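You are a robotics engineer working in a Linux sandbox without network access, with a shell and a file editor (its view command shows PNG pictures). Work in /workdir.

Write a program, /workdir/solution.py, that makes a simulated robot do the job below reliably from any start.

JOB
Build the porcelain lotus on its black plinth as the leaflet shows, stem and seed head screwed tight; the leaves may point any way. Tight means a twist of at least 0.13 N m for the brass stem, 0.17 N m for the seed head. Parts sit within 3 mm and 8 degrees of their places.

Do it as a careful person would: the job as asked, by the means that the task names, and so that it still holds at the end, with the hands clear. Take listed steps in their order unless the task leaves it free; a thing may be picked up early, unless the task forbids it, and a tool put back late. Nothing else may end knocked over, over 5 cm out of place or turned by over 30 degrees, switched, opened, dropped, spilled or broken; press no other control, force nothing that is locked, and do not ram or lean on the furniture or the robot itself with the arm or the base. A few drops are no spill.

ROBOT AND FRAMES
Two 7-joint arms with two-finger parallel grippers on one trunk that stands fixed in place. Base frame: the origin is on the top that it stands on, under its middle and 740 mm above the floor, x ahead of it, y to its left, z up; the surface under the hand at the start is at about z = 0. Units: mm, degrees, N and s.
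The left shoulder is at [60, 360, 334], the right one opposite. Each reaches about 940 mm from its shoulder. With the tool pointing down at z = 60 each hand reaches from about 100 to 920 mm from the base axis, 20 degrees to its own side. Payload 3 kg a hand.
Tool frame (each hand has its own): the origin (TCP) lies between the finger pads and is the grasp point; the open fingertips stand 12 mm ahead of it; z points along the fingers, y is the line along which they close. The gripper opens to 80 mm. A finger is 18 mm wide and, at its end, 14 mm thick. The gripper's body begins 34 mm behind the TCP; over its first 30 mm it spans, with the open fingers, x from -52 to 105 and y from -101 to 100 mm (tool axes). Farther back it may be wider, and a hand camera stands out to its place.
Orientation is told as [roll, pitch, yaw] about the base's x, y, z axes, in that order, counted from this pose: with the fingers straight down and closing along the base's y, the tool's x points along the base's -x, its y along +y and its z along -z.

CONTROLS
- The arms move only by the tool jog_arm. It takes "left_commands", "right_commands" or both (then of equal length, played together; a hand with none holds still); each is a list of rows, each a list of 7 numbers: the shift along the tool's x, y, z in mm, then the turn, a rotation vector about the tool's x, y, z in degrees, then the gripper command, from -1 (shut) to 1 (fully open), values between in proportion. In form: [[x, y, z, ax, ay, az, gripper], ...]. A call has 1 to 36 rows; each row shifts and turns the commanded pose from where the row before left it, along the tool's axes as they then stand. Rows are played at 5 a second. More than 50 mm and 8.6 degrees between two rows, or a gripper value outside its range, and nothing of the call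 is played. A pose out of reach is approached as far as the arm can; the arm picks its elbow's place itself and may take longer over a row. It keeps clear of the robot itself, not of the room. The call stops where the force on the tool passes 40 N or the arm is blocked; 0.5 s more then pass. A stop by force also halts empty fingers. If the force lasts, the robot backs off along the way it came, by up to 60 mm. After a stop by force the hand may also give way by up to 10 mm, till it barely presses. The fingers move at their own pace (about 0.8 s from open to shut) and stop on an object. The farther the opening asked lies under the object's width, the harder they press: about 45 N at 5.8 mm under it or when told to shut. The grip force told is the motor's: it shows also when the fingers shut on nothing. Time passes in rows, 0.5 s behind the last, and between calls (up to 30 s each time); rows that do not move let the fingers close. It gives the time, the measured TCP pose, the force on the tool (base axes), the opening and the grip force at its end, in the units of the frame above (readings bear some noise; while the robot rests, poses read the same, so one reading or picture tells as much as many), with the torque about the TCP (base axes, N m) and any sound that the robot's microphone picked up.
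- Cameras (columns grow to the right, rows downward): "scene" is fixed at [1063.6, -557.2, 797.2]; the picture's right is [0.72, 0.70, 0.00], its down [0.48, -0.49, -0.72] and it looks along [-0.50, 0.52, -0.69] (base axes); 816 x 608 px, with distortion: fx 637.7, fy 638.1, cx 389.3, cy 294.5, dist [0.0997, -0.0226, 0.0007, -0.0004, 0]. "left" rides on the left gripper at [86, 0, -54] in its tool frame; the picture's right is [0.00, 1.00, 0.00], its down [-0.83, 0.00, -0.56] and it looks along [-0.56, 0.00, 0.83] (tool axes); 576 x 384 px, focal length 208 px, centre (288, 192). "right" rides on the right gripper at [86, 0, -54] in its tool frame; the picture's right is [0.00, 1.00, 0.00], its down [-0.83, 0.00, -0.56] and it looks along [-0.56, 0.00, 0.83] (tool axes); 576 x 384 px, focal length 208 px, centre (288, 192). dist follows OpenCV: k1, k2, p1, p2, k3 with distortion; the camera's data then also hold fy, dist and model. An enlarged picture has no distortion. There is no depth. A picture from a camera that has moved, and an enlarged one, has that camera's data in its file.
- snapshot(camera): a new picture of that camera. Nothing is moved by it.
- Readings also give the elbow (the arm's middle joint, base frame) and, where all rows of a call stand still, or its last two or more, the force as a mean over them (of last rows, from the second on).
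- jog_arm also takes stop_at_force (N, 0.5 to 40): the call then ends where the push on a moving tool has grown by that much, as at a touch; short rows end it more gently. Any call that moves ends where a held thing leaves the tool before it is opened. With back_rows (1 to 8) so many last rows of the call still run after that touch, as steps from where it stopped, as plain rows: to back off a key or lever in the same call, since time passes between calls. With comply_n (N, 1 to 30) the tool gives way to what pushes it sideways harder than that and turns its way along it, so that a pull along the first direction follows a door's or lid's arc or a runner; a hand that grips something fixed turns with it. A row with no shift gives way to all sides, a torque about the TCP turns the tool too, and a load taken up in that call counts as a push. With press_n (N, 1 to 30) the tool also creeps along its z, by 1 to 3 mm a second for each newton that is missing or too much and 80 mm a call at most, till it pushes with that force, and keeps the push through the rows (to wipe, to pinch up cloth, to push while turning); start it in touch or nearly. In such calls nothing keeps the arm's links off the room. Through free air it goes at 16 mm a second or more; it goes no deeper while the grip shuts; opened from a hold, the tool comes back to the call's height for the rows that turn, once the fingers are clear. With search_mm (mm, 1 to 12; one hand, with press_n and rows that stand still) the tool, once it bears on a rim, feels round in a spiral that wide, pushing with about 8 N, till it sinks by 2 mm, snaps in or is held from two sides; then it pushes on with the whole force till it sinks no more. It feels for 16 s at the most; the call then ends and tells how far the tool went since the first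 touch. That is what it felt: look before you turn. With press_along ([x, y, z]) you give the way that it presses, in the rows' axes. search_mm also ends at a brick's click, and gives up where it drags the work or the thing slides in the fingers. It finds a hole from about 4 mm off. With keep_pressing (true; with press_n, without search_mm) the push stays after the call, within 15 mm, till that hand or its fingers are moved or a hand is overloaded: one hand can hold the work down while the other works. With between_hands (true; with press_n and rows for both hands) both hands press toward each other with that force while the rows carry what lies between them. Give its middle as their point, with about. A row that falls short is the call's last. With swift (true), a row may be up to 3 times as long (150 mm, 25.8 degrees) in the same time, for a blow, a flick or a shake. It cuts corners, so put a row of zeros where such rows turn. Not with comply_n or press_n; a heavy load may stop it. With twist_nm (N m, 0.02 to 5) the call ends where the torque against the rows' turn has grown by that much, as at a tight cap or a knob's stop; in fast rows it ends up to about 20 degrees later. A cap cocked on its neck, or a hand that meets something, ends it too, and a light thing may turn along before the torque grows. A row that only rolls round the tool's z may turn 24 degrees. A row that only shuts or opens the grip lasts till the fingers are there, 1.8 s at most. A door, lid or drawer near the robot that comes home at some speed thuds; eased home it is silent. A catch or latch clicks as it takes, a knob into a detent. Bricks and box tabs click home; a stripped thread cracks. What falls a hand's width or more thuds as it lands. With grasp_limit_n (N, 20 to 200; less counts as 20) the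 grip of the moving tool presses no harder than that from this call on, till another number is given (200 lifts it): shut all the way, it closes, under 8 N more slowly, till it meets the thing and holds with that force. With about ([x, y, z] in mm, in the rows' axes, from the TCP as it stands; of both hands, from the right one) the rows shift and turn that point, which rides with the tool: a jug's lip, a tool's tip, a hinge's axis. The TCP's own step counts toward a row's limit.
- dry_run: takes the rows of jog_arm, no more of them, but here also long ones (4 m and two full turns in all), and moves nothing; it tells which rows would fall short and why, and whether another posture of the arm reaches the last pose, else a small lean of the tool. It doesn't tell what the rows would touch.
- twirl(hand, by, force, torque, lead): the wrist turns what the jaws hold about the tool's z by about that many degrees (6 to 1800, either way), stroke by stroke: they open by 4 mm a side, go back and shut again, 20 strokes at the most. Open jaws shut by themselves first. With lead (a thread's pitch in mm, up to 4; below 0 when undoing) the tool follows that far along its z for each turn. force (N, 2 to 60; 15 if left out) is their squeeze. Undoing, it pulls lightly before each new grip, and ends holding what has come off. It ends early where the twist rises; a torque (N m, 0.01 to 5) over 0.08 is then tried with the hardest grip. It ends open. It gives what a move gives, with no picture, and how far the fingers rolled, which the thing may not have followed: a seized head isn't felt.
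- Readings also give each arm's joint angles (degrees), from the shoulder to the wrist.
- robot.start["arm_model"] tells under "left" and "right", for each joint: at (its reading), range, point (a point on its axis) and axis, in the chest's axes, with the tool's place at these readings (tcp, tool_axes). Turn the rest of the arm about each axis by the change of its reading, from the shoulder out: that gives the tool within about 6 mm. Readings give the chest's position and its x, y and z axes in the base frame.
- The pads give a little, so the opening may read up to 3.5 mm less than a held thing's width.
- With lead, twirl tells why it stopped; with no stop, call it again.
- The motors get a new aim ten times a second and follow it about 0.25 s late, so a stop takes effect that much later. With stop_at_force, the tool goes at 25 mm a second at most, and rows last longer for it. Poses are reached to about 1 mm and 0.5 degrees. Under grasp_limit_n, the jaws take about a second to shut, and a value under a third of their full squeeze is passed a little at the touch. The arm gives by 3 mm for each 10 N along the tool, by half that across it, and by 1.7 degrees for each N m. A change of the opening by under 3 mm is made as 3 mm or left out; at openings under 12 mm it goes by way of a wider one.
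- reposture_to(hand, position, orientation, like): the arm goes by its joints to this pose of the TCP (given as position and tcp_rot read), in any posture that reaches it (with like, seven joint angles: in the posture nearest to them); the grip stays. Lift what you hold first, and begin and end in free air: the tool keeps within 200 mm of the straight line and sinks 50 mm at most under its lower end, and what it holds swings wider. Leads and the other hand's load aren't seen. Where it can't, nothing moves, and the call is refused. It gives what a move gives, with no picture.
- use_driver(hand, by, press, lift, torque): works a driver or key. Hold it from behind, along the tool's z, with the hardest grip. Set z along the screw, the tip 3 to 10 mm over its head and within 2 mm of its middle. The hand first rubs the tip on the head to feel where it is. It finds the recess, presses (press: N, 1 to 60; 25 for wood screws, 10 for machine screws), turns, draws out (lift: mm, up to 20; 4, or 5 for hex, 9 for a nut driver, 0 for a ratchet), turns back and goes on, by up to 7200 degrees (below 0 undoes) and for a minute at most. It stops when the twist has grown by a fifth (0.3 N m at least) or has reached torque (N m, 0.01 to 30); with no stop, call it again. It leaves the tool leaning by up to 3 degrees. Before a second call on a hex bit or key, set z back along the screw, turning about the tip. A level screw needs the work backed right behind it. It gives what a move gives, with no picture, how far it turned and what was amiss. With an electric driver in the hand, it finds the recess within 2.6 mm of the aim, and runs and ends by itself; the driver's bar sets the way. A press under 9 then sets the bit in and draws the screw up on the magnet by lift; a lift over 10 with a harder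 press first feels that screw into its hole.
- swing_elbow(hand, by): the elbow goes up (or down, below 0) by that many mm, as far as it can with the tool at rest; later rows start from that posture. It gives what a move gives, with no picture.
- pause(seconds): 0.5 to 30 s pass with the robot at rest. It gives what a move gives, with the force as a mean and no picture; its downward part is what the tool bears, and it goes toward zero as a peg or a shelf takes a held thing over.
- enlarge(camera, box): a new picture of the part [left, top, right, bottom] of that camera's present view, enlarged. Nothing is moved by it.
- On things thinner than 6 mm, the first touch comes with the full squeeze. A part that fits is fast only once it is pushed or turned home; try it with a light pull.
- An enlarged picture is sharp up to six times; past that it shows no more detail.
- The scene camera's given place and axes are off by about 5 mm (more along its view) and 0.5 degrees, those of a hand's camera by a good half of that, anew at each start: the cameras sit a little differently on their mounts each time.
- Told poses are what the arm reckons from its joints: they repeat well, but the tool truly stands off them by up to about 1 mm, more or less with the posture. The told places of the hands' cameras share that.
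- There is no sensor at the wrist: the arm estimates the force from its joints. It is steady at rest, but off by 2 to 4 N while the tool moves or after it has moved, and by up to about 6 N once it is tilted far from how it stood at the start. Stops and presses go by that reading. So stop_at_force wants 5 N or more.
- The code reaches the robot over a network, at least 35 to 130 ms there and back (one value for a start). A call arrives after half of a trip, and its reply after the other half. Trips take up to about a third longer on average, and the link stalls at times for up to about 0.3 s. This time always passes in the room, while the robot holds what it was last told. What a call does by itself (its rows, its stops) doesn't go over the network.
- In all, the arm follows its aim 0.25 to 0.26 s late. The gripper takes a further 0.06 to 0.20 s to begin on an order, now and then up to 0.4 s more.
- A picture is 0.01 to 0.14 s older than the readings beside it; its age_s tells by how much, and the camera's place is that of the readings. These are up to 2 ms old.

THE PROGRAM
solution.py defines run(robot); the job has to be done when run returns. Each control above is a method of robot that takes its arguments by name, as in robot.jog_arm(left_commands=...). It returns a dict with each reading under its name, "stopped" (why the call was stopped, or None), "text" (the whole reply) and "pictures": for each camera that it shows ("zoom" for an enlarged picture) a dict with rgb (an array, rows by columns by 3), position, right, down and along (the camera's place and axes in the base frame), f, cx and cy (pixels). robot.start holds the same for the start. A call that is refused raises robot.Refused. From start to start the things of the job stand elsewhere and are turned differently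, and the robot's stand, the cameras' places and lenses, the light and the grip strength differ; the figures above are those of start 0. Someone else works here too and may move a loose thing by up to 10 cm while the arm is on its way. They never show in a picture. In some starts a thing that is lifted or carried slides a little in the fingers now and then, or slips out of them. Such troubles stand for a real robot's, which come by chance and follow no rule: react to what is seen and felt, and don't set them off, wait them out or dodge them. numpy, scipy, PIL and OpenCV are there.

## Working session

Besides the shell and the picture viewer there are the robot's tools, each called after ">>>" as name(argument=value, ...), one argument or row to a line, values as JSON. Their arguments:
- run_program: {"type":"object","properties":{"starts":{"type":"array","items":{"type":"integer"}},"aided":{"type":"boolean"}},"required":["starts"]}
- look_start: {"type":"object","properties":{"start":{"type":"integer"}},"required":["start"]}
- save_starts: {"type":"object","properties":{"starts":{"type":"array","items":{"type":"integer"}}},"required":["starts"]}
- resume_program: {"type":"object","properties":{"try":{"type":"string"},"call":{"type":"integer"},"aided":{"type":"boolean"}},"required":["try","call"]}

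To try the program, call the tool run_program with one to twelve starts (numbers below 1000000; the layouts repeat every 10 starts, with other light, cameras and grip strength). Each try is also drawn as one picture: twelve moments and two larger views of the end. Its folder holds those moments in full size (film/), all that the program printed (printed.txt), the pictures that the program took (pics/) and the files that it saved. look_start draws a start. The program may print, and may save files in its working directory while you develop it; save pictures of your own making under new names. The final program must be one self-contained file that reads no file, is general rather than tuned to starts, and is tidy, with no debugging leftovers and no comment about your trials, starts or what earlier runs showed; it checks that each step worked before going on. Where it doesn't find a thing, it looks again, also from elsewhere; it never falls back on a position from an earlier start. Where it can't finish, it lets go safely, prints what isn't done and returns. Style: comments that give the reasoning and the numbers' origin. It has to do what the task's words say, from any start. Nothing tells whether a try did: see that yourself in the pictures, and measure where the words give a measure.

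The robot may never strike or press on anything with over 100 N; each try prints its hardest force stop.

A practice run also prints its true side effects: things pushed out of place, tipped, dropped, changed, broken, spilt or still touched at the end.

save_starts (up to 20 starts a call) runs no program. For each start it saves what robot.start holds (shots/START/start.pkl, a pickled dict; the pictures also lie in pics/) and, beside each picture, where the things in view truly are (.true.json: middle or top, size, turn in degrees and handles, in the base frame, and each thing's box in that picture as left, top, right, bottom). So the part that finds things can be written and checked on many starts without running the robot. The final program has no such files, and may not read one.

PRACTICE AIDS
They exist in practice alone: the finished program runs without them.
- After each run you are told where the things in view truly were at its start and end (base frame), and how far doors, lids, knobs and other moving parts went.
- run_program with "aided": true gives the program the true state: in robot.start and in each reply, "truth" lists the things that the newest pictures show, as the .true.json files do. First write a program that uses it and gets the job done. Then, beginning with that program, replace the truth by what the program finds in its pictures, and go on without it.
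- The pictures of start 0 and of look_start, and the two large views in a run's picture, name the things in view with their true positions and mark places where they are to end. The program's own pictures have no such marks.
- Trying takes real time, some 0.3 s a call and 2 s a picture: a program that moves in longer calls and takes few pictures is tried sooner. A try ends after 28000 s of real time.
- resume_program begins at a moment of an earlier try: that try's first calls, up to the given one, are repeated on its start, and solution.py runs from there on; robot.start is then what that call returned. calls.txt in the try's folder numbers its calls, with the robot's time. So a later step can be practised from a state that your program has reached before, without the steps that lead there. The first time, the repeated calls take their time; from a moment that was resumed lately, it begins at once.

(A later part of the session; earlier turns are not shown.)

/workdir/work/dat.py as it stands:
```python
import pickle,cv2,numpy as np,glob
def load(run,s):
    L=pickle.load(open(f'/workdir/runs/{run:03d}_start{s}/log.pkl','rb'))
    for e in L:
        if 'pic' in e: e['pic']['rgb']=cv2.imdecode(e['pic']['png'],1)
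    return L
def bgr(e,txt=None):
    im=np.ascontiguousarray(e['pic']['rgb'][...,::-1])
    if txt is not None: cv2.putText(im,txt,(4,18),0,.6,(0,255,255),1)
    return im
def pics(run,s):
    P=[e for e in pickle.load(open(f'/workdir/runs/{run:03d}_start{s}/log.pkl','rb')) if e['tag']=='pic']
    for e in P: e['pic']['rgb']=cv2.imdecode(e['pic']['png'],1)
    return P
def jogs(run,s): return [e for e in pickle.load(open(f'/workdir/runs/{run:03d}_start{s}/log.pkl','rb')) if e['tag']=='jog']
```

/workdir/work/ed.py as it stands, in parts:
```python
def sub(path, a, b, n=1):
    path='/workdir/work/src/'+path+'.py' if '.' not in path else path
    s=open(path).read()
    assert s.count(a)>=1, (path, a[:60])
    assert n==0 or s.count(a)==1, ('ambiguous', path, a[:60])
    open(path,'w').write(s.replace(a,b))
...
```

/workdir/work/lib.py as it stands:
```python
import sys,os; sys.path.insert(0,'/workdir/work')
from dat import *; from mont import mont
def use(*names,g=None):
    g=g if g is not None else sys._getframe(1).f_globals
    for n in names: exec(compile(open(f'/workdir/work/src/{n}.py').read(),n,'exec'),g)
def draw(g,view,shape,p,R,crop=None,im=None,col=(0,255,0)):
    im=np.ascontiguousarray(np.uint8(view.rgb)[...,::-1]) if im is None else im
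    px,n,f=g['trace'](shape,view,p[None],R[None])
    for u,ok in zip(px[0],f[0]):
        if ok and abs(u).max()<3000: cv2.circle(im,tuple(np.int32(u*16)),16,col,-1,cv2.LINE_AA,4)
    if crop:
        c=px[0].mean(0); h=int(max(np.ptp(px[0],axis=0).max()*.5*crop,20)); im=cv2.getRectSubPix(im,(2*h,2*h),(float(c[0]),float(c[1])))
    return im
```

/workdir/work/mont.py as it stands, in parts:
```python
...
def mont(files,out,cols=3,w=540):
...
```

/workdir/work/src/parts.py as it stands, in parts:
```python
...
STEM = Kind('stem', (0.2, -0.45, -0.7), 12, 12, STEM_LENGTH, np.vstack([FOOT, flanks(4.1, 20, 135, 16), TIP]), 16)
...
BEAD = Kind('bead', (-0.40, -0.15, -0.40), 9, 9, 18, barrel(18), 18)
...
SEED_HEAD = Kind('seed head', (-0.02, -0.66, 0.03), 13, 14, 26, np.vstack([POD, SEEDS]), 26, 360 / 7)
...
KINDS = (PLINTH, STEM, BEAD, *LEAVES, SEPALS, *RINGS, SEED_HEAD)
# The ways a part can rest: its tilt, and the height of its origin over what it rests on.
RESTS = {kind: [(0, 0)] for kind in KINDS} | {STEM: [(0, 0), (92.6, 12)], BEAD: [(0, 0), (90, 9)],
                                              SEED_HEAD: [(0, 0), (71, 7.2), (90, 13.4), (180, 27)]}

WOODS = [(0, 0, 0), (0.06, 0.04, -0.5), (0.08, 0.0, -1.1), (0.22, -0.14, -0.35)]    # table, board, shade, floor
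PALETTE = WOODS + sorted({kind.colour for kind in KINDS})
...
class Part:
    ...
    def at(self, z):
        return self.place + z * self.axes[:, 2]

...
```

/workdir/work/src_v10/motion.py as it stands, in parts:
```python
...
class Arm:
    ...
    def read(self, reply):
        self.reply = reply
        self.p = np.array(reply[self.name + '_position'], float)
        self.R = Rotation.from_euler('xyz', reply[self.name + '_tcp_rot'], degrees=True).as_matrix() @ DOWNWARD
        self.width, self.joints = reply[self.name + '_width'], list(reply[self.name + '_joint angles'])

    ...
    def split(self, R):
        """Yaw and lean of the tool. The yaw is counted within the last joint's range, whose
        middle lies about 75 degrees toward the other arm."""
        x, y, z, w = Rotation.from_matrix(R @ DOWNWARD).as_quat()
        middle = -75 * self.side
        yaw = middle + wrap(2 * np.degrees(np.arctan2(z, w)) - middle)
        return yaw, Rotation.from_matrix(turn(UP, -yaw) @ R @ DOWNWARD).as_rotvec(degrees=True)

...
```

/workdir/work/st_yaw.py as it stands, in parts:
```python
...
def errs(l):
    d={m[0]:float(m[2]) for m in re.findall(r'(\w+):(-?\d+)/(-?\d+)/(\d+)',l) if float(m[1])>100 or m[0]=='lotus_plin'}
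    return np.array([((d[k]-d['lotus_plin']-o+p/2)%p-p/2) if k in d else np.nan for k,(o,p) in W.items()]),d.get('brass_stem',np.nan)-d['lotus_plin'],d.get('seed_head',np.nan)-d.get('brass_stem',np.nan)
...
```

```bash
cd /workdir/work; awk -F'[][]' '$2+0>930 && $2+0<1185' ../runs/030_start4005/log.txt | grep -v "fit_plinth\|ALL\|inspect" | cut -c1-230 | head -40; echo; awk -F'[][]' '$2+0>905 && $2+0<1480' ../runs/030_start4006/log.txt | grep -v "fit_plinth\|ALL\|inspect" | cut -c1-230 | head -70
```

```text
[ 937.6]   #181 recognise seed head at [472.   421.92  20.  ] 0.34 seed head [480.96 412.58  13.4 ] ax [-38.84  42.12  -0.  ] yaw 174.8 TRUE [473.0, 420.0, 16.0] yaw -105.0 tilt 104
[ 948.9]   #185 recognise seed head at [472.   421.62  20.  ] 0.35 seed head [457.77 411.23  17.2 ] ax [43.08 32.85 18.65] yaw 72.4 TRUE [473.0, 420.0, 16.0] yaw -105.0 tilt 104
[ 962.2]   #189 recognise seed head at [472.   422.82  20.  ] 0.36 seed head [457.96 414.37  23.4 ] ax [49.77 28.38  0.  ] yaw 29.7 TRUE [473.0, 420.0, 16.0] yaw -105.0 tilt 104
[ 962.2]   grasp left [477.07 425.27  30.07] 30 [-0. 40.  0.] out [0. 0. 0.]
[ 967.8]   #190 line_up 0.34 seed head [458.56 415.36  23.4 ] ax [50.28 27.48  0.  ] yaw 52.7 TRUE [473.0, 420.0, 16.0] yaw -105.0 tilt 104
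[ 967.8] SETBACK in line_up the seed head is no longer where it was
[ 980.4]   #195 recognise seed head at [472.   420.94  20.  ] 0.35 seed head [457.58 414.94  17.2 ] ax [47.78 25.54 18.65] yaw 65.0 TRUE [473.0, 420.0, 16.0] yaw -105.0 tilt 104
[ 994.1]   #199 recognise seed head at [470.   423.53  20.  ] 0.36 seed head [457.86 413.8   23.4 ] ax [48.78 30.05  0.  ] yaw 61.7 TRUE [473.0, 420.0, 16.0] yaw -105.0 tilt 104
[ 994.1]   grasp left [476.59 425.34  27.9 ] -148 [ -0. -22.  -0.] out [0. 0. 0.]
[1003.1]   #200 line_up 0.27 seed head [459.54 414.87  23.4 ] ax [49.6  28.67  0.  ] yaw 92.0 TRUE [473.0, 420.0, 16.0] yaw -105.0 tilt 104
[1003.1] SETBACK in line_up the seed head is no longer where it was
[1017.1]   #205 recognise seed head at [470.   421.32  20.  ] 0.36 seed head [481.22 412.78  13.4 ] ax [-40.32  40.71  -0.  ] yaw 173.7 TRUE [473.0, 420.0, 16.0] yaw -105.0 tilt 104
[1029.2]   #209 recognise seed head at [472.   419.22  20.  ] 0.36 seed head [458.18 413.67  23.4 ] ax [48.34 30.76  0.  ] yaw 72.5 TRUE [473.0, 420.0, 16.0] yaw -105.0 tilt 104
[1041.7]   #213 recognise seed head at [472.   421.92  20.  ] 0.36 seed head [457.82 414.75  17.2 ] ax [47.3  26.4  18.65] yaw 71.0 TRUE [473.0, 420.0, 16.0] yaw -105.0 tilt 104
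[1041.7]   grasp left [468.55 420.74  25.93] -61 [0. 0. 0.] out [0. 0. 0.]
[1048.3]   #214 line_up 0.23 seed head [457.02 416.34  17.2 ] ax [49.5  22.01 18.65] yaw 65.8 TRUE [473.0, 420.0, 16.0] yaw -105.0 tilt 104
[1048.3] SETBACK in line_up the seed head is no longer where it was
[1060.1]   #219 recognise seed head at [472.   422.31  20.  ] 0.35 seed head [481.55 412.75  13.4 ] ax [-40.97  40.05  -0.  ] yaw 161.1 TRUE [473.0, 420.0, 16.0] yaw -105.0 tilt 104
[1071.4]   #223 recognise seed head at [472.   420.51  20.  ] 0.34 seed head [457.79 411.03  17.2 ] ax [43.51 32.28 18.65] yaw 86.1 TRUE [473.0, 420.0, 16.0] yaw -105.0 tilt 104
[1085.4]   #227 recognise seed head at [472.  423.7  20. ] 0.36 seed head [458.73 407.61  17.2 ] ax [37.92 38.69 18.65] yaw 72.8 TRUE [473.0, 420.0, 16.0] yaw -105.0 tilt 104
[1085.4]   grasp left [473.29 422.47  31.03] 46 [ 0. 40. -0.] out [0. 0. 0.]
[1092.1]   #228 line_up 0.27 seed head [460.06 410.78  17.2 ] ax [39.94 36.6  18.65] yaw 93.8 TRUE [473.0, 420.0, 16.0] yaw -105.0 tilt 104
[1092.1] SETBACK in line_up the seed head is no longer where it was
[1104.3]   #233 recognise seed head at [472.  422.3  20. ] 0.35 seed head [457.88 411.02  17.2 ] ax [43.2  32.68 18.65] yaw 72.9 TRUE [473.0, 420.0, 16.0] yaw -105.0 tilt 104
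[1116.2]   #237 recognise seed head at [470.   420.51  20.  ] 0.36 seed head [457.57 414.63  17.2 ] ax [47.84 25.41 18.65] yaw 64.9 TRUE [473.0, 420.0, 16.0] yaw -105.0 tilt 104
[1116.2]   grasp left [475.94 424.39  28.86] -152 [-0. -3. -0.] out [0. 0. 0.]
[1125.3]   #238 line_up 0.23 seed head [460.34 415.87  17.2 ] ax [47.96 25.19 18.65] yaw 104.7 TRUE [473.0, 420.0, 16.0] yaw -105.0 tilt 104
[1125.3] SETBACK in line_up the seed head is no longer where it was
[1140.0]   #243 recognise seed head at [472.   422.63  20.  ] 0.35 seed head [458.06 411.11  17.2 ] ax [43.04 32.9  18.65] yaw 72.4 TRUE [473.0, 420.0, 16.0] yaw -105.0 tilt 104
[1154.3]   #247 recognise seed head at [472.   420.62  20.  ] 0.37 seed head [458.03 414.25  23.4 ] ax [49.74 28.43  0.  ] yaw 44.8 TRUE [473.0, 420.0, 16.0] yaw -105.0 tilt 104
[1154.3]   grasp left [469.31 420.7   27.9 ] -60 [0. 0. 0.] out [0. 0. 0.]
[1161.0]   #248 line_up 0.41 seed head [455.7  413.42  23.4 ] ax [50.39 27.27  0.  ] yaw 47.4 TRUE [473.0, 420.0, 16.0] yaw -105.0 tilt 104
[1175.9]    jog put_back left stopped in row 1 (left hand): the force on the tool changed  [] [] [462.3, 240.3, 38.0] [1.1, -0.6, 0.9] 24.8
[1179.5] SETBACK in pick_up the seed head lay awkwardly
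[1181.9] CYCLE seed head FAILED TRUE [473.0, 420.0, 16.0] yaw -105.0 tilt 104 est tilt 90 | the  is no longer where it was | the  is no longer where it was | the  is no longer where it was | the  is no longer where it was | the  i
[1181.9] == 11 seed head elbows [[165.0, -361.2, 643.0], [164.1, 359.0, 644.0]]

[ 906.4]    jog  left stopped in row 1 (left hand): the force on the tool changed  [] [] [433.4, 226.7, 29.8] [0.0, -2.5, 0.4] 25.3
[ 910.1] == 23 seed head
[ 914.5]   UNWIND left [558.5 329.8 386.5] [  3.   4.   0. 103.   1.  95.   3.] None
[ 920.5]   #198 recognise seed head at [430.   216.12  20.  ] 0.35 seed head [425.55 205.3   17.2 ] ax [15.61 51.88 18.65] yaw 120.7 TRUE [427.0, 217.0, 15.0] yaw 91.0 tilt 45
[ 933.2]   #202 recognise seed head at [428.   216.63  20.  ] 0.39 seed head [425.53 205.39  17.2 ] ax [17.12 51.4  18.65] yaw 121.8 TRUE [427.0, 217.0, 15.0] yaw 91.0 tilt 45
[ 933.2]   grasp left [432.1  225.12  31.03] 72 [-0. 40.  0.] out [0. 0. 0.]
[ 940.3]   #203 line_up 0.26 seed head [423.92 207.6   17.2 ] ax [20.83 50.01 18.65] yaw 133.6 TRUE [427.0, 217.0, 15.0] yaw 91.0 tilt 45
[ 940.3] SETBACK in line_up the seed head is no longer where it was
[ 952.2]   #208 recognise seed head at [430.   217.03  20.  ] 0.36 seed head [425.63 205.21  17.2 ] ax [15.87 51.8  18.65] yaw 121.2 TRUE [427.0, 217.0, 15.0] yaw 91.0 tilt 45
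[ 963.4]   #212 recognise seed head at [430.  216.1  20. ] 0.33 seed head [424.99 205.48  17.2 ] ax [16.2  51.69 18.65] yaw 119.2 TRUE [427.0, 217.0, 15.0] yaw 91.0 tilt 45
[ 967.9]   #214 recognise seed head at [444.  224.1  20. ] 0.34 seed head [429.73 218.62  37.  ] ax [ -0.   -0.  -57.3] yaw 0.0 TRUE [427.0, 217.0, 15.0] yaw 91.0 tilt 45
[ 980.0]   #218 recognise seed head at [434.   220.33  20.  ] 0.36 seed head [428.57 218.6   37.  ] ax [  0.    0.  -57.3] yaw 0.0 TRUE [427.0, 217.0, 15.0] yaw 91.0 tilt 45
[ 994.6]   #222 recognise seed head at [426.   214.31  20.  ] 0.36 seed head [425.35 205.24  17.2 ] ax [15.77 51.83 18.65] yaw 120.4 TRUE [427.0, 217.0, 15.0] yaw 91.0 tilt 45
[1009.4]   #226 recognise seed head at [430.   216.02  20.  ] 0.34 seed head [428.45 217.98  37.  ] ax [  0.    0.  -57.3] yaw 0.1 TRUE [427.0, 217.0, 15.0] yaw 91.0 tilt 45
[1009.4] SETBACK in find no seed head is to be seen
[1011.9] CYCLE seed head FAILED TRUE [427.0, 217.0, 15.0] yaw 91.0 tilt 45 est tilt 71 | the  is no longer where it was | no  is to be seen
[1011.9] == 11 seed head elbows [[165.9, -358.0, 643.1], [163.0, 355.1, 644.1]]
[1017.7]   #231 recognise seed head at [430.   216.11  20.  ] 0.36 seed head [425.19 205.33  17.2 ] ax [16.54 51.59 18.65] yaw 119.2 TRUE [427.0, 217.0, 15.0] yaw 91.0 tilt 45
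[1029.8]   #235 recognise seed head at [430.   216.02  20.  ] 0.35 seed head [425.17 205.1   17.2 ] ax [16.48 51.61 18.65] yaw 119.6 TRUE [427.0, 217.0, 15.0] yaw 91.0 tilt 45
[1045.2]   #239 recognise seed head at [434.   219.83  20.  ] 0.36 seed head [425.59 205.25  17.2 ] ax [17.25 51.35 18.65] yaw 85.4 TRUE [427.0, 217.0, 15.0] yaw 91.0 tilt 45
[1047.8]   #240 true_up 0.77 smallest ring [467.13  39.76 185.  ] ax [ 0.   0.  57.3] yaw 1.8 TRUE [467.0, 40.0, 196.0] yaw 62.0 tilt 0
[1047.8]   grasp left [432.21 224.97  31.03] 71 [-0. 40.  0.] out [0. 0. 0.]
[1054.3]   #241 line_up 0.24 seed head [425.45 207.09  17.2 ] ax [17.65 51.22 18.65] yaw 92.9 TRUE [427.0, 217.0, 15.0] yaw 91.0 tilt 45
[1054.3] SETBACK in line_up the seed head is no longer where it was
[1075.0]   #248 recognise seed head at [430.   216.93  20.  ] 0.37 seed head [425.33 205.32  17.2 ] ax [15.87 51.8  18.65] yaw 121.0 TRUE [427.0, 217.0, 15.0] yaw 91.0 tilt 45
[1078.1]   #249 true_up 0.78 smallest ring [467.07  39.73 185.  ] ax [ 0.   0.  57.3] yaw 1.7 TRUE [467.0, 40.0, 196.0] yaw 62.0 tilt 0
[1078.1]   grasp left [431.43 225.21  28.86] -107 [-0. -3. -0.] out [0. 0. 0.]
[1084.8]   #250 line_up 0.33 seed head [424.61 201.55  17.2 ] ax [16.99 51.44 18.65] yaw 135.8 TRUE [427.0, 217.0, 15.0] yaw 91.0 tilt 45
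[1084.8] SETBACK in line_up the seed head is no longer where it was
[1105.1]   #257 recognise seed head at [430.   216.92  20.  ] 0.35 seed head [426.02 204.9   17.2 ] ax [16.83 51.49 18.65] yaw 122.0 TRUE [427.0, 217.0, 15.0] yaw 91.0 tilt 45
[1116.8]   #261 recognise seed head at [428.   216.52  20.  ] 0.38 seed head [426.25 204.77  17.2 ] ax [16.64 51.55 18.65] yaw 84.7 TRUE [427.0, 217.0, 15.0] yaw 91.0 tilt 45
[1119.1]   #262 true_up 0.78 smallest ring [466.92  39.74 185.  ] ax [ 0.   0.  57.3] yaw 1.8 TRUE [467.0, 40.0, 196.0] yaw 62.0 tilt 0
[1119.1]   grasp left [430.03 216.47  25.93] -18 [0. 0. 0.] out [0. 0. 0.]
[1124.2]   #263 line_up 0.22 seed head [420.82 208.05  17.2 ] ax [18.43 50.94 18.65] yaw 94.7 TRUE [427.0, 217.0, 15.0] yaw 91.0 tilt 45
[1124.2] SETBACK in line_up the seed head is no longer where it was
[1144.2]   #270 recognise seed head at [430.   218.64  20.  ] 0.34 seed head [424.82 205.21  17.2 ] ax [16.71 51.53 18.65] yaw 118.6 TRUE [427.0, 217.0, 15.0] yaw 91.0 tilt 45
[1148.8]   #272 recognise seed head at [428.   202.64  20.  ] 0.37 seed head [426.82 204.52  17.2 ] ax [14.88 52.09 18.65] yaw 91.0 TRUE [427.0, 217.0, 15.0] yaw 91.0 tilt 45
[1152.7]   #273 true_up 0.77 smallest ring [467.06  39.73 185.  ] ax [ 0.   0.  57.3] yaw 1.8 TRUE [467.0, 40.0, 196.0] yaw 62.0 tilt 0
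[1152.7]   grasp left [430.2  216.34  25.93] -196 [ 0.  0. -0.] out [0. 0. 0.]
[1162.3]   #274 line_up 0.32 seed head [429.06 205.29  17.2 ] ax [11.7  52.89 18.65] yaw 138.4 TRUE [427.0, 217.0, 15.0] yaw 91.0 tilt 45
[1162.3] SETBACK in line_up the seed head is no longer where it was
[1184.8]   #281 recognise seed head at [430.   217.43  20.  ] 0.36 seed head [424.97 205.18  17.2 ] ax [16.68 51.54 18.65] yaw 118.0 TRUE [427.0, 217.0, 15.0] yaw 91.0 tilt 45
[1196.3]   #285 recognise seed head at [428.   216.23  20.  ] 0.36 seed head [425.66 205.43  17.2 ] ax [15.21 52.   18.65] yaw 120.1 TRUE [427.0, 217.0, 15.0] yaw 91.0 tilt 45
[1200.8]   #287 recognise seed head at [442.   224.23  20.  ] 0.35 seed head [420.72 229.84  13.4 ] ax [ 37.18 -43.6    0.  ] yaw -6.0 TRUE [427.0, 217.0, 15.0] yaw 91.0 tilt 45
[1214.6]   #291 recognise seed head at [436.   219.62  20.  ] 0.37 seed head [425.89 205.39  17.2 ] ax [17.13 51.4  18.65] yaw 88.7 TRUE [427.0, 217.0, 15.0] yaw 91.0 tilt 45
[1217.0]   #292 true_up 0.76 smallest ring [467.11  39.69 185.  ] ax [ 0.   0.  57.3] yaw 1.8 TRUE [467.0, 40.0, 196.0] yaw 62.0 tilt 0
[1217.0]   grasp left [432.47 225.12  31.03] 72 [ 0. 40. -0.] out [0. 0. 0.]
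[1223.3]   #293 line_up 0.25 seed head [423.44 207.73  17.2 ] ax [20.9  49.98 18.65] yaw 124.4 TRUE [427.0, 217.0, 15.0] yaw 91.0 tilt 45
[1223.3] SETBACK in line_up the seed head is no longer where it was
[1244.8]   #300 recognise seed head at [430.   216.92  20.  ] 0.36 seed head [424.9 205.6  17.2] ax [16.03 51.75 18.65] yaw 120.8 TRUE [427.0, 217.0, 15.0] yaw 91.0 tilt 45
[1257.6]   #304 recognise seed head at [430.   215.82  20.  ] 0.35 seed head [426.09 205.01  17.2 ] ax [16.49 51.61 18.65] yaw 83.5 TRUE [427.0, 217.0, 15.0] yaw 91.0 tilt 45
[1270.7]   #308 recognise seed head at [434.   220.92  20.  ] 0.35 seed head [429.23 219.02  37.  ] ax [  0.    0.  -57.3] yaw 0.0 TRUE [427.0, 217.0, 15.0] yaw 91.0 tilt 45
[1286.0]   #312 recognise seed head at [426.   214.82  20.  ] 0.36 seed head [425.41 205.5   17.2 ] ax [15.59 51.88 18.65] yaw 120.9 TRUE [427.0, 217.0, 15.0] yaw 91.0 tilt 45
[1300.7]   #316 recognise seed head at [430.   216.34  20.  ] 0.36 seed head [425.3  205.33  17.2 ] ax [16.07 51.74 18.65] yaw 120.3 TRUE [427.0, 217.0, 15.0] yaw 91.0 tilt 45
[1300.7] SETBACK in find no seed head is to be seen
[1317.8]   #323 recognise seed head at [430.   216.21  20.  ] 0.35 seed head [428.4  218.16  37.  ] ax [  0.    0.  -57.3] yaw 179.9 TRUE [427.0, 217.0, 15.0] yaw 91.0 tilt 45
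[1331.3]   #327 recognise seed head at [430.   216.32  20.  ] 0.36 seed head [425.59 205.18  17.2 ] ax [15.43 51.93 18.65] yaw 120.7 TRUE [427.0, 217.0, 15.0] yaw 91.0 tilt 45
[1345.5]   #331 recognise seed head at [434.   219.21  20.  ] 0.35 seed head [425.16 205.31  17.2 ] ax [16.94 51.46 18.65] yaw 118.5 TRUE [427.0, 217.0, 15.0] yaw 91.0 tilt 45
[1360.9]   #335 recognise seed head at [426.   214.61  20.  ] 0.37 seed head [425.09 205.04  17.2 ] ax [16.68 51.54 18.65] yaw 118.4 TRUE [427.0, 217.0, 15.0] yaw 91.0 tilt 45
[1363.3]   #336 true_up 0.77 smallest ring [466.92  39.7  185.  ] ax [ 0.   0.  57.3] yaw 1.8 TRUE [467.0, 40.0, 196.0] yaw 62.0 tilt 0
[1363.3]   grasp left [431.49 224.83  28.86] -108 [ 0. -3.  0.] out [0. 0. 0.]
[1370.0]   #337 line_up 0.37 seed head [422.92 202.47  17.2 ] ax [20.75 50.04 18.65] yaw 133.8 TRUE [427.0, 217.0, 15.0] yaw 91.0 tilt 45
[1377.8]     picked seed head [-19.9    0.05  12.84] ax [ 53.16  -0.12 -21.38] yaw -115.9 w 25.6 31.7
[1383.6]   #338 post [466.51  38.92   0.  ] plinth [467.33  41.35   0.  ]
[1383.6]   #339 look_in_hand 0.30 seed head [482.24 108.98 218.51] ax [ -5.89 -24.02  51.68] yaw -33.4 TRUE [480.0, 97.0, 232.0] yaw -87.0 tilt 6
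[1383.6]     held seed head [-23.03   0.06  17.17] ax [ 52.25  -0.12 -23.51] yaw -110.3 w 25.6
[1386.9]   #340 look_in_hand 0.48 seed head [466.29  37.37 223.47] ax [ 0.41  1.01 57.28] yaw 15.4 TRUE [466.0, 34.0, 241.0] yaw -87.0 tilt 22
[1386.9]     held seed head [-22.77   0.06  17.91] ax [ 51.65  -0.12 -24.79] yaw -59.9 w 25.6
[1391.2]    jog thread left stopped in row 1 (left hand): the force on the tool changed  [] [] [469.1, 44.9, 236.1] [1.3, -3.3, -0.9] 25.3
[1391.2]   threaded base [467.37  38.73 207.85] lowest 207.0 tcp [469.1  44.9 236.1] 74 [-0.27 64.6  -0.  ] [1.3, -3.3, -0.9]
```

```bash
cd /workdir/work; python - <<'E'
from lib import *
A=pics(30,4005);B=pics(30,4006)
mont([bgr(A[n],str(n)) for n in (188,189,190,200)]+[bgr(B[n],str(n)) for n in (201,202,203,250)],'a.png',4,400)
E
```

```text
(no output)
```

View /workdir/work/a.png

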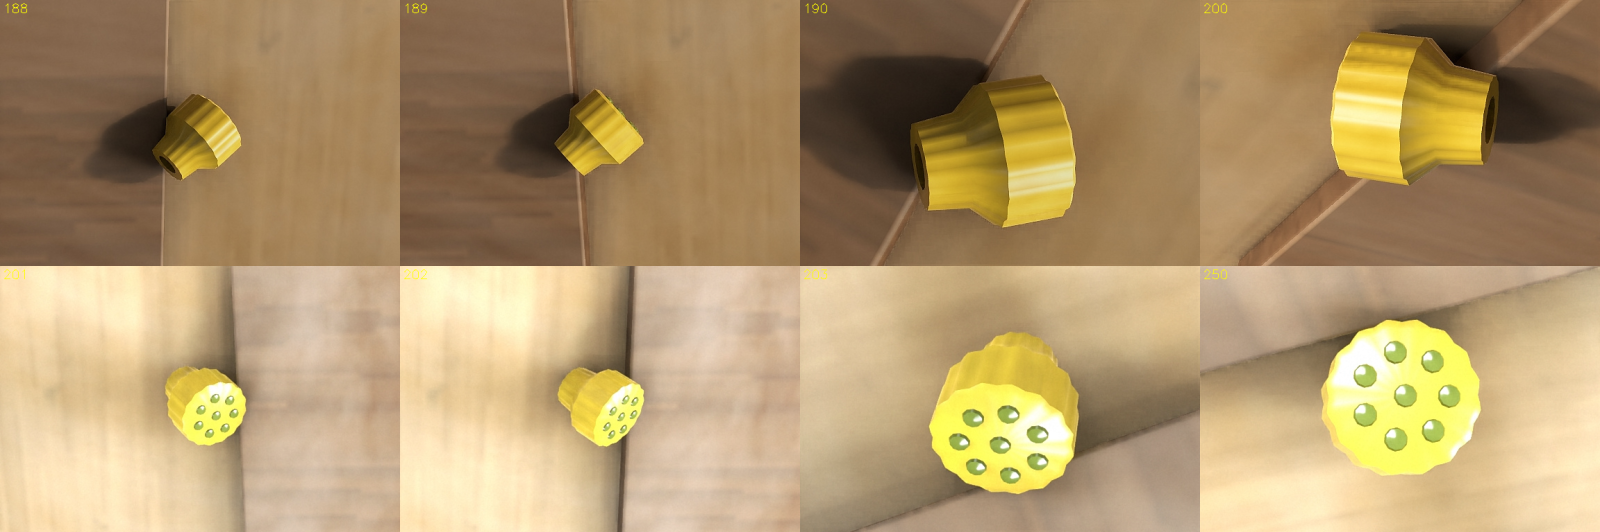

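```bash
cd /workdir/work; rm -rf src_t; cp -r src src_t; python - <<'E'
from ed import *
sub('src_t/parts.py',"SEED_HEAD: [(0, 0), (71, 7.2), (90, 13.4), (180, 27)]}","SEED_HEAD: [(0, 0), (45, 5.4), (71, 7.2), (90, 13.4), (107, 20.4), (180, 27)]}")
E
cat > t_sh.py <<'E'
from lib import *
import glob,re
from multiprocessing import Pool
cv2.setNumThreads(1)
G={}
for v in sys.argv[1:]:
    G[v]={'__name__':'__main__'}
    for n in ('motion','vision','parts'): exec(compile(open(f'{v}/{n}.py').read(),n,'exec'),G[v])
def one(d):
    m=re.search(r'(\d+)_start(\d+)',d); run,s=int(m[1]),int(m[2])
    try: P=pics(run,s)
    except Exception: return []
    out=[];seen={}
    for l in open(d+'/log.txt'):
        m=re.search(r'#(\d+) recognise (seed head) at \[(.*?)\] ([\d.]+).*TRUE \[(.*?)\].*tilt (\d+)',l)
        if not m: continue
        n=int(m[1]); spot=np.array([[float(v) for v in m[3].split()]]); t=np.array([float(v) for v in m[5].split(',')])
        seen[m[5]]=seen.get(m[5],0)+1
        if n>=len(P) or np.hypot(*(t-spot[0])[:2])>25 or t[2]>60 or seen[m[5]]>3: continue
        sv=[e for e in P[:n] if e['ctx'].endswith('survey') and e['hand']==P[n]['hand']][-1]
        res=[]
        for v,g in G.items():
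            table=g['table_colour'](g['View'](sv['pic'],sv['mount']))
            views=[g['View'](P[i]['pic'],P[i]['mount']) for i in (n-1,n)]
            sc,p=g['recognise'](g['SEED_HEAD'],views,spot,table)
            res.append((round(float(sc),2),round(p.tilt),round(float(np.linalg.norm(p.at(13)-t)),1)) if p else (0,0,99))
        out.append((int(m[6]),run,s,n,res))
    return out
if __name__=='__main__':
    ds=[d for d in sorted(glob.glob('/workdir/runs/0*_start*')) if int(d.split('/')[-1][:3])>=24 and os.path.exists(d+'/log.pkl')]
    R=sorted(sum(Pool(2).map(one,ds,1),[]))
    for lo,hi in ((0,10),(10,65),(65,80),(80,95),(95,170),(170,181)):
        r=[x for x in R if lo<=x[0]<hi]
        for i,v in enumerate(G):
            ok=[x[4][i] for x in r if abs(x[4][i][1]-x[0])<9 and x[4][i][2]<4.5 and x[4][i][0]>.36]
            print(lo,hi,v,'good',len(ok),'of',len(r),'score',np.percentile([o[0] for o in ok] or [0],[0,50]).round(2),[(x[0],x[2],x[3],x[4][i]) for x in r if x[4][i] not in ok][:5])
E
time python t_sh.py src src_t
```

```text
0 10 src good 52 of 52 score [0.65 0.76] []
0 10 src_t good 52 of 52 score [0.65 0.76] []
10 65 src good 0 of 3 score [0. 0.] [(45, 4006, 198, (0.35, 71, 6.8)), (45, 4006, 202, (0.39, 71, 6.9)), (45, 4006, 208, (0.36, 71, 6.8))]
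10 65 src_t good 3 of 3 score [0.51 0.59] []
65 80 src good 40 of 41 score [0.45 0.56] [(71, 2018, 50, (0.47, 90, 2.2))]
65 80 src_t good 40 of 41 score [0.45 0.56] [(71, 2018, 50, (0.47, 90, 2.2))]
80 95 src good 66 of 67 score [0.38 0.55] [(90, 4011, 172, (0.56, 90, 5.1))]
80 95 src_t good 65 of 67 score [0.38 0.56] [(90, 2011, 167, (0.52, 99, 4.6)), (90, 4011, 172, (0.56, 90, 5.1))]
95 170 src good 0 of 3 score [0. 0.] [(104, 4005, 181, (0.35, 90, 3.5)), (104, 4005, 185, (0.34, 90, 3.7)), (104, 4005, 189, (0.37, 90, 8.3))]
95 170 src_t good 3 of 3 score [0.62 0.64] []
170 181 src good 18 of 18 score [0.62 0.66] []
170 181 src_t good 18 of 18 score [0.62 0.66] []
real	2m58.038s
user	5m25.279s
sys	0m21.149s
```

```bash
cd /workdir/work; cp src_t/parts.py src/parts.py; python - <<'E'
from ed import *
sub('parts','''# The ways a part can rest: its tilt, and the height of its origin over what it rests on.
RESTS = {kind: [(0, 0)] for kind in KINDS} | {STEM: [(0, 0), (92.6, 12)], BEAD: [(0, 0), (90, 9)],
                                              SEED_HEAD: [(0, 0), (45, 5.4), (71, 7.2), (90, 13.4), (107, 20.4), (180, 27)]}
''','''# The ways a part can rest: its tilt, and the height of its origin over what it rests on.
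RESTS = {kind: [(0, 0)] for kind in KINDS} | {
    STEM: [(0, 0), (92.6, 12)], BEAD: [(0, 0), (90, 9)],
    SEED_HEAD: [(0, 0), (71, 7.2), (90, 13.4), (180, 27), (45, 5.4), (107, 20.4)]}      # the last two lean on a board
''')
E
sed -n 60,114p src/x_shuf.py; for k in 4000 4005; do grep "ALL threaded\|ALL stroke" ../runs/030_start$k/log.txt | sed 's/lotus_plin/pl/; s/stem_bead:[^ ]* //g; s/_petal//g' | cut -c1-260 | head -9; done; python jl.py 30 4005 880 918
```

```text
                    hand.move((hand.p + 30 * UP, hand.R)); hand.rise()
                elif kind is SEED_HEAD and part.tilt > 60:
                    real = s.stack; s.stack = real + [Part(k, s.plinth.at(-100), np.eye(3)) for k in ORDER[1:-1]]
                    global TIP_TOP, PLINTH_TOP
                    TIP_TOP += 5; PLINTH_TOP += 5
                    try:
                        s.thread(hand); log.append('threaded')
                    finally:
                        s.stack = real; TIP_TOP -= 5; PLINTH_TOP -= 5
                    hand.move((hand.p + 30 * UP, hand.R)); hand.rise()
                target = _target(s, hand, kind)
                note('CYCLE', kind.name, attempt, ' | '.join(log))
                if target is None:
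                    s.put_back(hand); return where
                p, R, c = target
                try:
                    hand.come_down(p + 25 * UP, R); hand.go((p, R), stop_at_force=7); hand.let_go(6)
                except Setback as e:
                    note('  placing:', e); s.clear_hands()
                return c
            except Setback as e:
                if not log: log.append(_tr(kind, where if where is not None else 0 * UP) or str([(t['centre'], t['tilt']) for t in _things() if _NAMES[kind.name] in t['name']]))
                log.append(str(e).replace(kind.name, '')[:34]); s.clear_hands()
                if 'awkward' in str(e): where = hand.source[0]
                if 'to be seen' in str(e): break
        note('CYCLE', kind.name, 'FAILED', ' | '.join(log)); return False
    _grasps, _aside = Lotus.grasps, Lotus.set_aside
    def _grasps2(s, part):
        G = _grasps(s, part)
        if part.kind is SEED_HEAD and 60 < part.tilt < 135 and _ST['step'][0] % 4 == 3 and _ST.get('flipped') != _ST['step']: return G[2:3] + [(c + 2000, p, R) for c, p, R in G]
        return G
    def _aside2(s, hand, part, survey):
        if part.kind is SEED_HEAD and part.tilt < 135 and hand.pitch_needed > 110 and _ST['step'][0] % 4 == 3 and _ST.get('flipped') != _ST['step']:
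            _ST['flipped'] = _ST['step']; note('FLIP'); hand.source = hand.source[0], hand.source[1] @ turn([0, 1, 0], -70), hand.source[2]
        return _aside(s, hand, part, survey)
    if _START < 4000: Lotus.grasps, Lotus.set_aside = _grasps2, _aside2
    def _build(s):
        for hand in s.hands: hand.calibrate()
        _ST['step'] = (0, 'stem'); s.put_on(*s.find(STEM), []); s.stack.append(Part(STEM, s.plinth.at(35), np.eye(3)))
        kinds = [SEED_HEAD, BEAD] + _rng.sample([SEPALS, WIDEST, WIDE, NARROW, SMALLEST], 1); where = {}
        for n in range(30):
            kinds = [k for k in kinds if where.get(k) is not False]
            if not kinds or _ST['clock'] > 800: break
            kind = kinds[n % len(kinds)]; _ST['step'] = (n, kind.name); note('==', n, kind.name)
            where[kind] = _cycle(s, kind, where.get(kind))
    def _build4(s):
        for hand in s.hands: hand.calibrate()
        for kind in ORDER[:-1]: s.add(kind)
        s.true_up(s.hands[1]); where = None
        for n in range(5):
            _ST['step'] = (20 + n, 'seed head'); note('==', 20 + n, 'seed head')
            where = _cycle(s, SEED_HEAD, where)
            if where is False or _ST['clock'] > 1150: break
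        s.add(SEED_HEAD)
    Lotus.build = _build if _START < 4000 else _build4
[ 696.4] ALL threaded pl:21/89/0 large_lotu:68/-4/4 small_lotu:101/-5/4 sepal_ring:134/161/4 widest_pet:162/-43/4 wide:175/114/4 narrow_pet:186/94/4 smallest_p:197/64/4 brass_stem:121/-159/0 seed_head:220/124/0
[ 951.0] ALL threaded pl:21/90/0 large_lotu:70/-2/2 small_lotu:102/-1/2 sepal_ring:134/165/2 widest_pet:161/-39/2 wide:174/119/2 narrow_pet:186/100/2 smallest_p:197/70/2 brass_stem:121/-159/0 seed_head:227/-159/1
[1069.7] ALL threaded pl:21/90/0 large_lotu:70/-2/2 small_lotu:102/-1/2 sepal_ring:134/165/2 widest_pet:161/-39/2 wide:174/119/2 narrow_pet:186/100/2 smallest_p:197/70/2 brass_stem:121/-159/0 seed_head:220/-57/0
[1123.6] ALL threaded pl:21/90/0 large_lotu:70/1/1 small_lotu:102/1/1 sepal_ring:134/169/1 widest_pet:161/-36/1 wide:174/121/1 narrow_pet:186/101/1 smallest_p:197/82/1 brass_stem:121/-159/0 seed_head:220/29/0
[1294.7] ALL stroke pl:21/89/0 large_lotu:70/0/1 small_lotu:102/1/1 sepal_ring:134/168/1 widest_pet:161/-38/1 wide:174/119/1 narrow_pet:186/84/1 smallest_p:197/64/1 brass_stem:121/-160/0 seed_head:219/20/0
[1305.7] ALL stroke pl:21/89/0 large_lotu:70/0/1 small_lotu:102/1/1 sepal_ring:134/168/1 widest_pet:161/-38/1 wide:174/119/1 narrow_pet:186/84/1 smallest_p:197/64/1 brass_stem:121/-160/0 seed_head:218/113/0
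[1315.8] ALL stroke pl:21/89/0 large_lotu:70/0/1 small_lotu:102/1/1 sepal_ring:134/168/1 widest_pet:161/-38/1 wide:174/119/1 narrow_pet:186/84/1 smallest_p:197/64/1 brass_stem:121/-160/0 seed_head:217/-155/0
[1326.4] ALL stroke pl:21/89/0 large_lotu:70/0/1 small_lotu:102/1/1 sepal_ring:134/168/1 widest_pet:161/-38/1 wide:174/119/1 narrow_pet:186/84/1 smallest_p:197/64/1 brass_stem:121/-160/0 seed_head:217/-63/0
[1335.8] ALL stroke pl:21/89/0 large_lotu:70/0/1 small_lotu:103/1/1 sepal_ring:134/168/1 widest_pet:162/-38/1 wide:175/119/1 narrow_pet:186/84/1 smallest_p:197/64/1 brass_stem:121/-160/0 seed_head:216/29/0
[ 731.9] ALL threaded pl:21/90/0 large_lotu:68/-3/4 small_lotu:101/-1/4 sepal_ring:134/-53/4 widest_pet:162/-134/4 wide:175/115/4 narrow_pet:186/145/4 smallest_p:197/65/4 brass_stem:121/-157/0 seed_head:220/-33/0
[ 848.1] ALL threaded pl:21/91/0 large_lotu:70/-1/1 small_lotu:102/1/1 sepal_ring:134/-52/1 widest_pet:161/-132/1 wide:174/117/1 narrow_pet:186/154/1 smallest_p:197/92/1 brass_stem:121/-156/0 seed_head:220/-119/0
[ 916.0] ALL threaded pl:21/91/0 large_lotu:69/1/3 small_lotu:101/2/3 sepal_ring:134/-60/3 widest_pet:162/-139/3 wide:175/110/3 narrow_pet:186/149/3 smallest_p:197/103/3 brass_stem:121/-155/0 seed_head:220/-119/0
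[1283.1] ALL stroke pl:21/91/0 large_lotu:70/3/2 small_lotu:102/3/2 sepal_ring:134/-61/2 widest_pet:161/-142/2 wide:174/109/2 narrow_pet:186/163/2 smallest_p:197/124/2 brass_stem:121/-155/0 seed_head:219/-39/0
[1293.7] ALL stroke pl:21/91/0 large_lotu:70/3/2 small_lotu:102/3/2 sepal_ring:134/-61/2 widest_pet:161/-142/2 wide:174/109/2 narrow_pet:186/163/2 smallest_p:197/124/2 brass_stem:121/-155/0 seed_head:218/53/0
[1303.5] ALL stroke pl:20/91/0 large_lotu:69/3/2 small_lotu:102/3/2 sepal_ring:134/-61/2 widest_pet:161/-142/2 wide:174/109/2 narrow_pet:186/163/2 smallest_p:197/124/2 brass_stem:121/-155/0 seed_head:217/145/0
[1313.0] ALL stroke pl:20/91/0 large_lotu:69/3/2 small_lotu:102/3/2 sepal_ring:134/-61/2 widest_pet:161/-142/2 wide:174/109/2 narrow_pet:186/163/2 smallest_p:197/124/2 brass_stem:121/-155/0 seed_head:216/-122/0
[1324.5] ALL stroke pl:20/91/0 large_lotu:69/3/2 small_lotu:102/3/2 sepal_ring:134/-61/2 widest_pet:162/-142/2 wide:175/109/2 narrow_pet:186/163/2 smallest_p:197/123/2 brass_stem:121/-155/0 seed_head:216/-29/0
[1336.4] ALL stroke pl:20/91/0 large_lotu:69/3/2 small_lotu:102/3/2 sepal_ring:134/-61/2 widest_pet:162/-142/2 wide:175/109/2 narrow_pet:186/163/2 smallest_p:197/123/2 brass_stem:121/-155/0 seed_head:215/63/0
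 880.0 pick_up l 1 [ 0.5  0.7  0.9 -0.3  0.   0. ] 40.0  -> [526.9, 259.7, 27.8] [-0.3, -3.0, 50.9] F [-0.5, -2.5, 0.8] 40.0 
 880.8 pick_up l 1 [-0.9 -0.8 -1.  -0.2  0.   0.1] 40.0  -> [528.9, 260.0, 29.2] [0.4, -2.9, 50.9] F [-0.5, -2.2, 1.1] 40.0 
 882.0 pick_up l 1 [0. 0. 0. 0. 0. 0.] 0.0 {'grasp_limit_n': 32} -> [529.0, 260.1, 29.2] [0.4, -2.9, 50.9] F [-0.4, -2.1, 1.2] 25.2 
 883.0 pick_up l 2 [ -0.7   0.1 -14.   -0.    0.   -0. ] 0.0  -> [528.9, 260.1, 43.3] [0.4, -2.9, 50.9] F [0.5, -0.9, -1.2] 25.2 
 884.9 pick_up l 6 [ -10.7    1.5 -211.4   -0.     0.    -0. ] 0.0  -> [527.5, 259.8, 255.5] [0.2, -2.9, 50.9] F [-1.0, -0.7, -0.9] 25.2 
 887.8 approach l 8 [183.2 -58.   61.1   7.8  43.  -22.7] 0.0  -> [480.9, 54.2, 243.1] [0.1, 39.8, 75.6] F [-0.2, -0.1, 1.1] 25.2 
 890.5 approach l 4 [40.8  1.8 46.2 -0.5 26.1  0.1] 0.0  -> [463.7, -5.2, 245.2] [0.1, 66.0, 75.1] F [-1.0, 0.6, -1.3] 25.2 
 892.0 thread l 1 [-8.5  0.4  4.2  0.2  0.2 -0.2] 0.0  -> [462.7, -5.5, 234.4] [1.3, 66.1, 76.2] F [-0.7, 0.9, 0.8] 25.2 
 892.8 thread l 1 [ 1.5 -0.6 -0.1  0.4 -0.1  0.1] 0.0  -> [463.8, -6.2, 237.0] [0.2, 65.8, 75.7] F [-0.1, 2.0, -0.9] 25.2 
 893.6 thread l 1 [-1.   0.7  0.6 -0.3  0.2 -0.1] 0.0  -> [462.9, -6.2, 235.6] [0.8, 66.5, 76.2] F [-0.5, 1.1, -1.7] 25.2 
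 894.8 thread l 1 [-9.9 -0.3  4.2 -0.1 -0.5  0.1] 0.0 {'stop_at_force': 7} -> [463.0, -6.4, 232.4] [1.1, 66.4, 76.1] F [0.1, 0.6, 0.0] 25.2 , as far along as the tool got
 895.6 thread l 1 [ 2.7  0.  -1.2  0.3 -0.4  0.1] 0.0  -> [462.5, -6.5, 234.9] [0.6, 65.7, 76.2] F [-0.1, -1.1, -1.6] 25.2 
 896.4 thread l 1 [ 0.1  0.1 -1.  -0.3  0.3  0.1] 0.0  -> [462.8, -5.2, 235.6] [0.0, 66.2, 75.1] F [0.2, -1.2, -1.2] 25.2 
 897.2 thread l 1 [ 0.   0.1  0.5  0.1 -0.2 -0.3] 0.0  -> [462.7, -5.3, 235.6] [1.7, 65.9, 76.6] F [-1.2, -0.1, -1.1] 25.2 
 898.3 thread l 1 [-9.7 -0.1  4.7  0.4  0.1  0.3] 0.0 {'stop_at_force': 7} -> [463.2, -5.9, 232.4] [1.0, 65.9, 76.3] F [-1.4, 2.4, 0.7] 25.2 , as far along as the tool got
 899.1 thread l 1 [ 2.7  0.  -1.2 -0.   0.1  0.1] 0.0  -> [463.1, -5.9, 235.3] [0.9, 65.9, 76.3] F [-1.3, 1.7, -1.6] 25.2 
 899.9 thread l 1 [ 0.6 -0.4  1.1 -0.1  0.1  0.1] 0.0  -> [462.4, -7.2, 235.3] [0.9, 65.9, 76.3] F [-0.6, 2.2, -0.9] 25.2 
 900.7 thread l 1 [ 0.  -0.8 -0.2 -0.1  0.1  0.1] 0.0  -> [463.3, -6.8, 235.1] [0.4, 66.4, 75.3] F [-0.9, 0.8, -0.5] 25.2 
 901.5 thread l 1 [ 0.4 -0.   0.3  0.3 -0.4 -0.3] 0.0  -> [463.2, -8.2, 235.9] [0.9, 65.9, 76.3] F [-0.9, 1.9, -1.2] 25.2 
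 902.6 thread l 1 [-10.5   0.2   3.6  -0.1   0.1   0.1] 0.0 {'stop_at_force': 7} -> [463.2, -6.8, 232.2] [1.0, 65.9, 76.3] F [-0.3, 1.0, -0.1] 25.2 , as far along as the tool got
 903.4 thread l 1 [ 2.7  0.  -1.2 -0.   0.1  0.1] 0.0  -> [463.4, -7.1, 235.3] [1.0, 65.9, 76.4] F [-1.1, -0.2, -2.3] 25.2 
 904.2 thread l 1 [-0.9 -0.  -1.8 -0.1  0.1  0.2] 0.0  -> [464.2, -5.4, 235.4] [0.4, 66.4, 75.3] F [-2.3, 0.5, -1.1] 25.2 
 905.3 thread l 1 [-9.8  0.3  4.1  0.3 -0.4 -0.3] 0.0 {'stop_at_force': 7} -> [464.2, -5.1, 231.8] [0.4, 66.4, 75.3] F [-1.3, 2.9, -1.7] 25.2 , as far along as the tool got
 906.1 thread l 1 [ 2.7  0.  -1.2  0.3 -0.4 -0.3] 0.0  -> [464.0, -5.3, 235.1] [-0.1, 65.7, 75.4] F [-0.9, 0.7, -1.6] 25.2 
 906.9 thread l 1 [ 0.4  2.   1.6 -0.3  0.3 -0.2] 0.0  -> [461.6, -5.9, 235.0] [1.0, 66.0, 76.3] F [-0.3, 0.4, -1.8] 25.2 
 907.7 thread l 1 [ 0.  -0.2  0.5 -0.   0.   0.1] 0.0  -> [461.9, -6.9, 234.9] [1.0, 65.9, 76.3] F [0.2, 0.5, -1.1] 25.2 
 908.5 thread l 1 [-0.3  0.4 -0.3 -0.   0.1  0.1] 0.0  -> [461.8, -6.2, 234.2] [1.0, 66.0, 76.4] F [-0.6, 0.8, -0.7] 25.2 
 909.6 thread l 1 [-8.5  0.   4.  -0.1  0.   0.2] 0.0 {'stop_at_force': 7} -> [461.6, -6.5, 232.3] [0.8, 66.0, 76.2] F [-0.2, 0.7, 0.3] 25.2 , as far along as the tool got
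 910.4 thread l 1 [ 2.7  0.  -1.2 -0.1  0.   0.1] 0.0  -> [461.7, -6.5, 234.9] [0.9, 66.0, 75.7] F [-0.7, -0.5, -0.6] 25.2 
 911.2 thread l 1 [ 0.3 -2.9 -0.4  0.4  0.  -0.1] 0.0  -> [464.3, -7.0, 235.1] [0.9, 66.0, 76.2] F [-1.0, 0.0, -1.3] 25.2 
 912.3 thread l 1 [-9.4 -0.3  4.2 -0.   0.   0.1] 0.0 {'stop_at_force': 7} -> [464.5, -7.1, 232.1] [0.9, 66.0, 76.2] F [-1.2, -1.2, -0.3] 25.2 , as far along as the tool got
 913.1 thread l 1 [ 2.7  0.  -1.2 -0.   0.   0.1] 0.0  -> [464.4, -6.9, 235.2] [0.9, 66.0, 76.2] F [-1.2, -0.3, -1.4] 25.2 
 913.9 thread l 1 [-0.9  2.3 -1.8 -0.   0.   0.1] 0.0  -> [462.6, -4.9, 235.2] [0.9, 66.0, 76.2] F [0.7, 0.4, -1.5] 25.2 
 914.7 thread l 1 [-0.3  0.1 -0.4 -0.   0.   0.1] 0.0  -> [462.4, -4.2, 235.2] [-0.4, 66.1, 75.0] F [-0.2, 1.0, -1.8] 25.2 
 916.0 thread l 1 [-9.4 -0.3  4.3 -0.2 -0.1 -0.4] 0.0 {'stop_at_force': 7} -> [463.8, -4.2, 228.4] [0.6, 66.1, 76.0] F [-0.9, 0.9, 0.3] 25.2 , as far along as the tool got
 917.4  l 1 [ 27.4   0.2 -12.2   0.    0.   -0. ] 0.0  -> [463.1, -3.7, 260.6] [0.6, 66.1, 75.9] F [0.4, -0.5, -1.9] 25.2 
```

```bash
cd /workdir/work; cat > st_r.py <<'E'
import glob,re,pickle,numpy as np
def w(a,p): return (a+p/2)%p-p/2
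for d in sorted(glob.glob('/workdir/runs/0*_start*')):
    run=int(d.split('/')[-1][:3]); s=int(d.split('start')[-1])
    if run not in (22,24,26,29) or s>=1000: continue
    try: L=pickle.load(open(d+'/log.pkl','rb'))
    except Exception: continue
    P=[e for e in L if e['tag']=='pic' and e['step'] and e['step'][1]=='seed head' and e['truth']]
    def y(e):
        T={t['name']:t['yaw'] for t in e['truth']}
        g=lambda k:next((v for n,v in T.items() if k in n),np.nan)
        pl=g('plinth')-90
        return np.array([w(g(k)-pl-t,p) for k,t,p in (('sepal',90,72),('widest',0,45),('wide p',22.5,45),('narrow',90,360/7),('smallest',0,60))])
    a=[e for e in P if 'sight_post' in e['ctx']]; b=[e for e in P if 'screw' in e['ctx']]
    if not a or not b: continue
    n=sum(e['tag']=='jog' and e['ctx']=='thread' and 'stop_at_force' in e['opts'] and a[0]['clock']<e['clock']<b[0]['clock'] for e in L)
    print(run,s,'pecks',n,'before',y(a[0]).round(),'threading',(y(b[1])-y(a[0])).round(),'end',y(P[-1]).round())
E
python st_r.py | sed 's/\. / /g; s/\.\]/]/g'
```

```text
22 70 pecks 1 before [0 2 2 5 6] threading [0 0 0 0 0] end [-1  0  0  1  2]
22 71 pecks 1 before [1 1 4 5 6] threading [0 0 0 0 0] end [-1 -1 -0  0 -1]
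22 72 pecks 1 before [1 3 4 4 5] threading [ 0 -1  0  0  0] end [0 2 2 2 1]
22 73 pecks 1 before [3 1 4 5 5] threading [0 0 0 0 0] end [ 1 -2 -0 -1  1]
22 74 pecks 1 before [1 2 2 1 5] threading [ 0  0 -1  0  0] end [-1  0 -2 -3  1]
22 75 pecks 1 before [2 2 4 5 6] threading [-1 -1 -2 -1 -1] end [ 1 -1  0 -0  1]
22 76 pecks 1 before [0 0 2 4 5] threading [0 0 0 0 0] end [-1 -2 -0  0  1]
22 77 pecks 1 before [0 2 2 3 3] threading [-1  0  0  0  0] end [-2  0 -0 -1 -2]
22 79 pecks 1 before [0 1 4 6 5] threading [0 0 0 0 0] end [-2 -1 -0  1  0]
24 82 pecks 1 before [3 2 2 5 6] threading [-1  0  0  0  0] end [ 2  0 -0  0  0]
24 83 pecks 1 before [1 1 4 4 5] threading [ 0  0 -1  0  0] end [-1 -3 -2 -2 -1]
24 88 pecks 2 before [1 2 2 4 4] threading [0 0 0 0 0] end [ 0  0 -0 -0 -1]
26 93 pecks 1 before [3 2 4 4 6] threading [-1 -1 -1 -2 -1] end [ 2 -1 -0 -1  1]
26 96 pecks 1 before [-2  2  2  3  5] threading [0 0 0 0 0] end [-2  0 -0 -2  0]
26 97 pecks 1 before [-1  2  4  3  6] threading [-1  0  0  0  0] end [-3 -1 -0 -3 -1]
26 98 pecks 1 before [1 0 2 5 5] threading [-1  0  0  0  0] end [-1 -2  0  1 -1]
29 120 pecks 1 before [-2  2  4  4  5] threading [ 0 -1  0  0  0] end [-4  0  0  0  0]
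29 121 pecks 1 before [-1  3  2  4  5] threading [ 0  0  0  0 -1] end [-2  2  0  0  0]
29 122 pecks 2 before [1 1 2 3 5] threading [-1  0  0  0  0] end [-1 -1  0 -1 -1]
29 123 pecks 1 before [3 1 2 3 5] threading [0 0 0 0 0] end [ 0 -3 -2 -2 -1]
29 124 pecks 1 before [-2  1  4  4  6] threading [0 0 0 0 0] end [-4 -1 -0 -1  1]
29 125 pecks 1 before [2 2 2 5 6] threading [0 0 0 0 0] end [ 0  0 -0 -0  0]
29 126 pecks 1 before [1 2 4 4 5] threading [0 0 0 0 0] end [-1 -1 -0 -1 -1]
29 127 pecks 1 before [-3  2  2  3  6] threading [0 0 0 0 0] end [-4  0 -0 -2  0]
29 128 pecks 4 before [-1  2  2  6  3] threading [ 0  0  0 -1  0] end [-1  1  0  2 -2]
29 129 pecks 1 before [1 3 4 6 6] threading [0 0 0 0 0] end [ 0  0 -0  1  0]
29 137 pecks 1 before [1 3 4 4 6] threading [ 0 -1 -1  0 -1] end [0 0 0 0 1]
29 138 pecks 1 before [2 2 4 5 5] threading [0 0 0 0 0] end [1 0 0 1 0]
```

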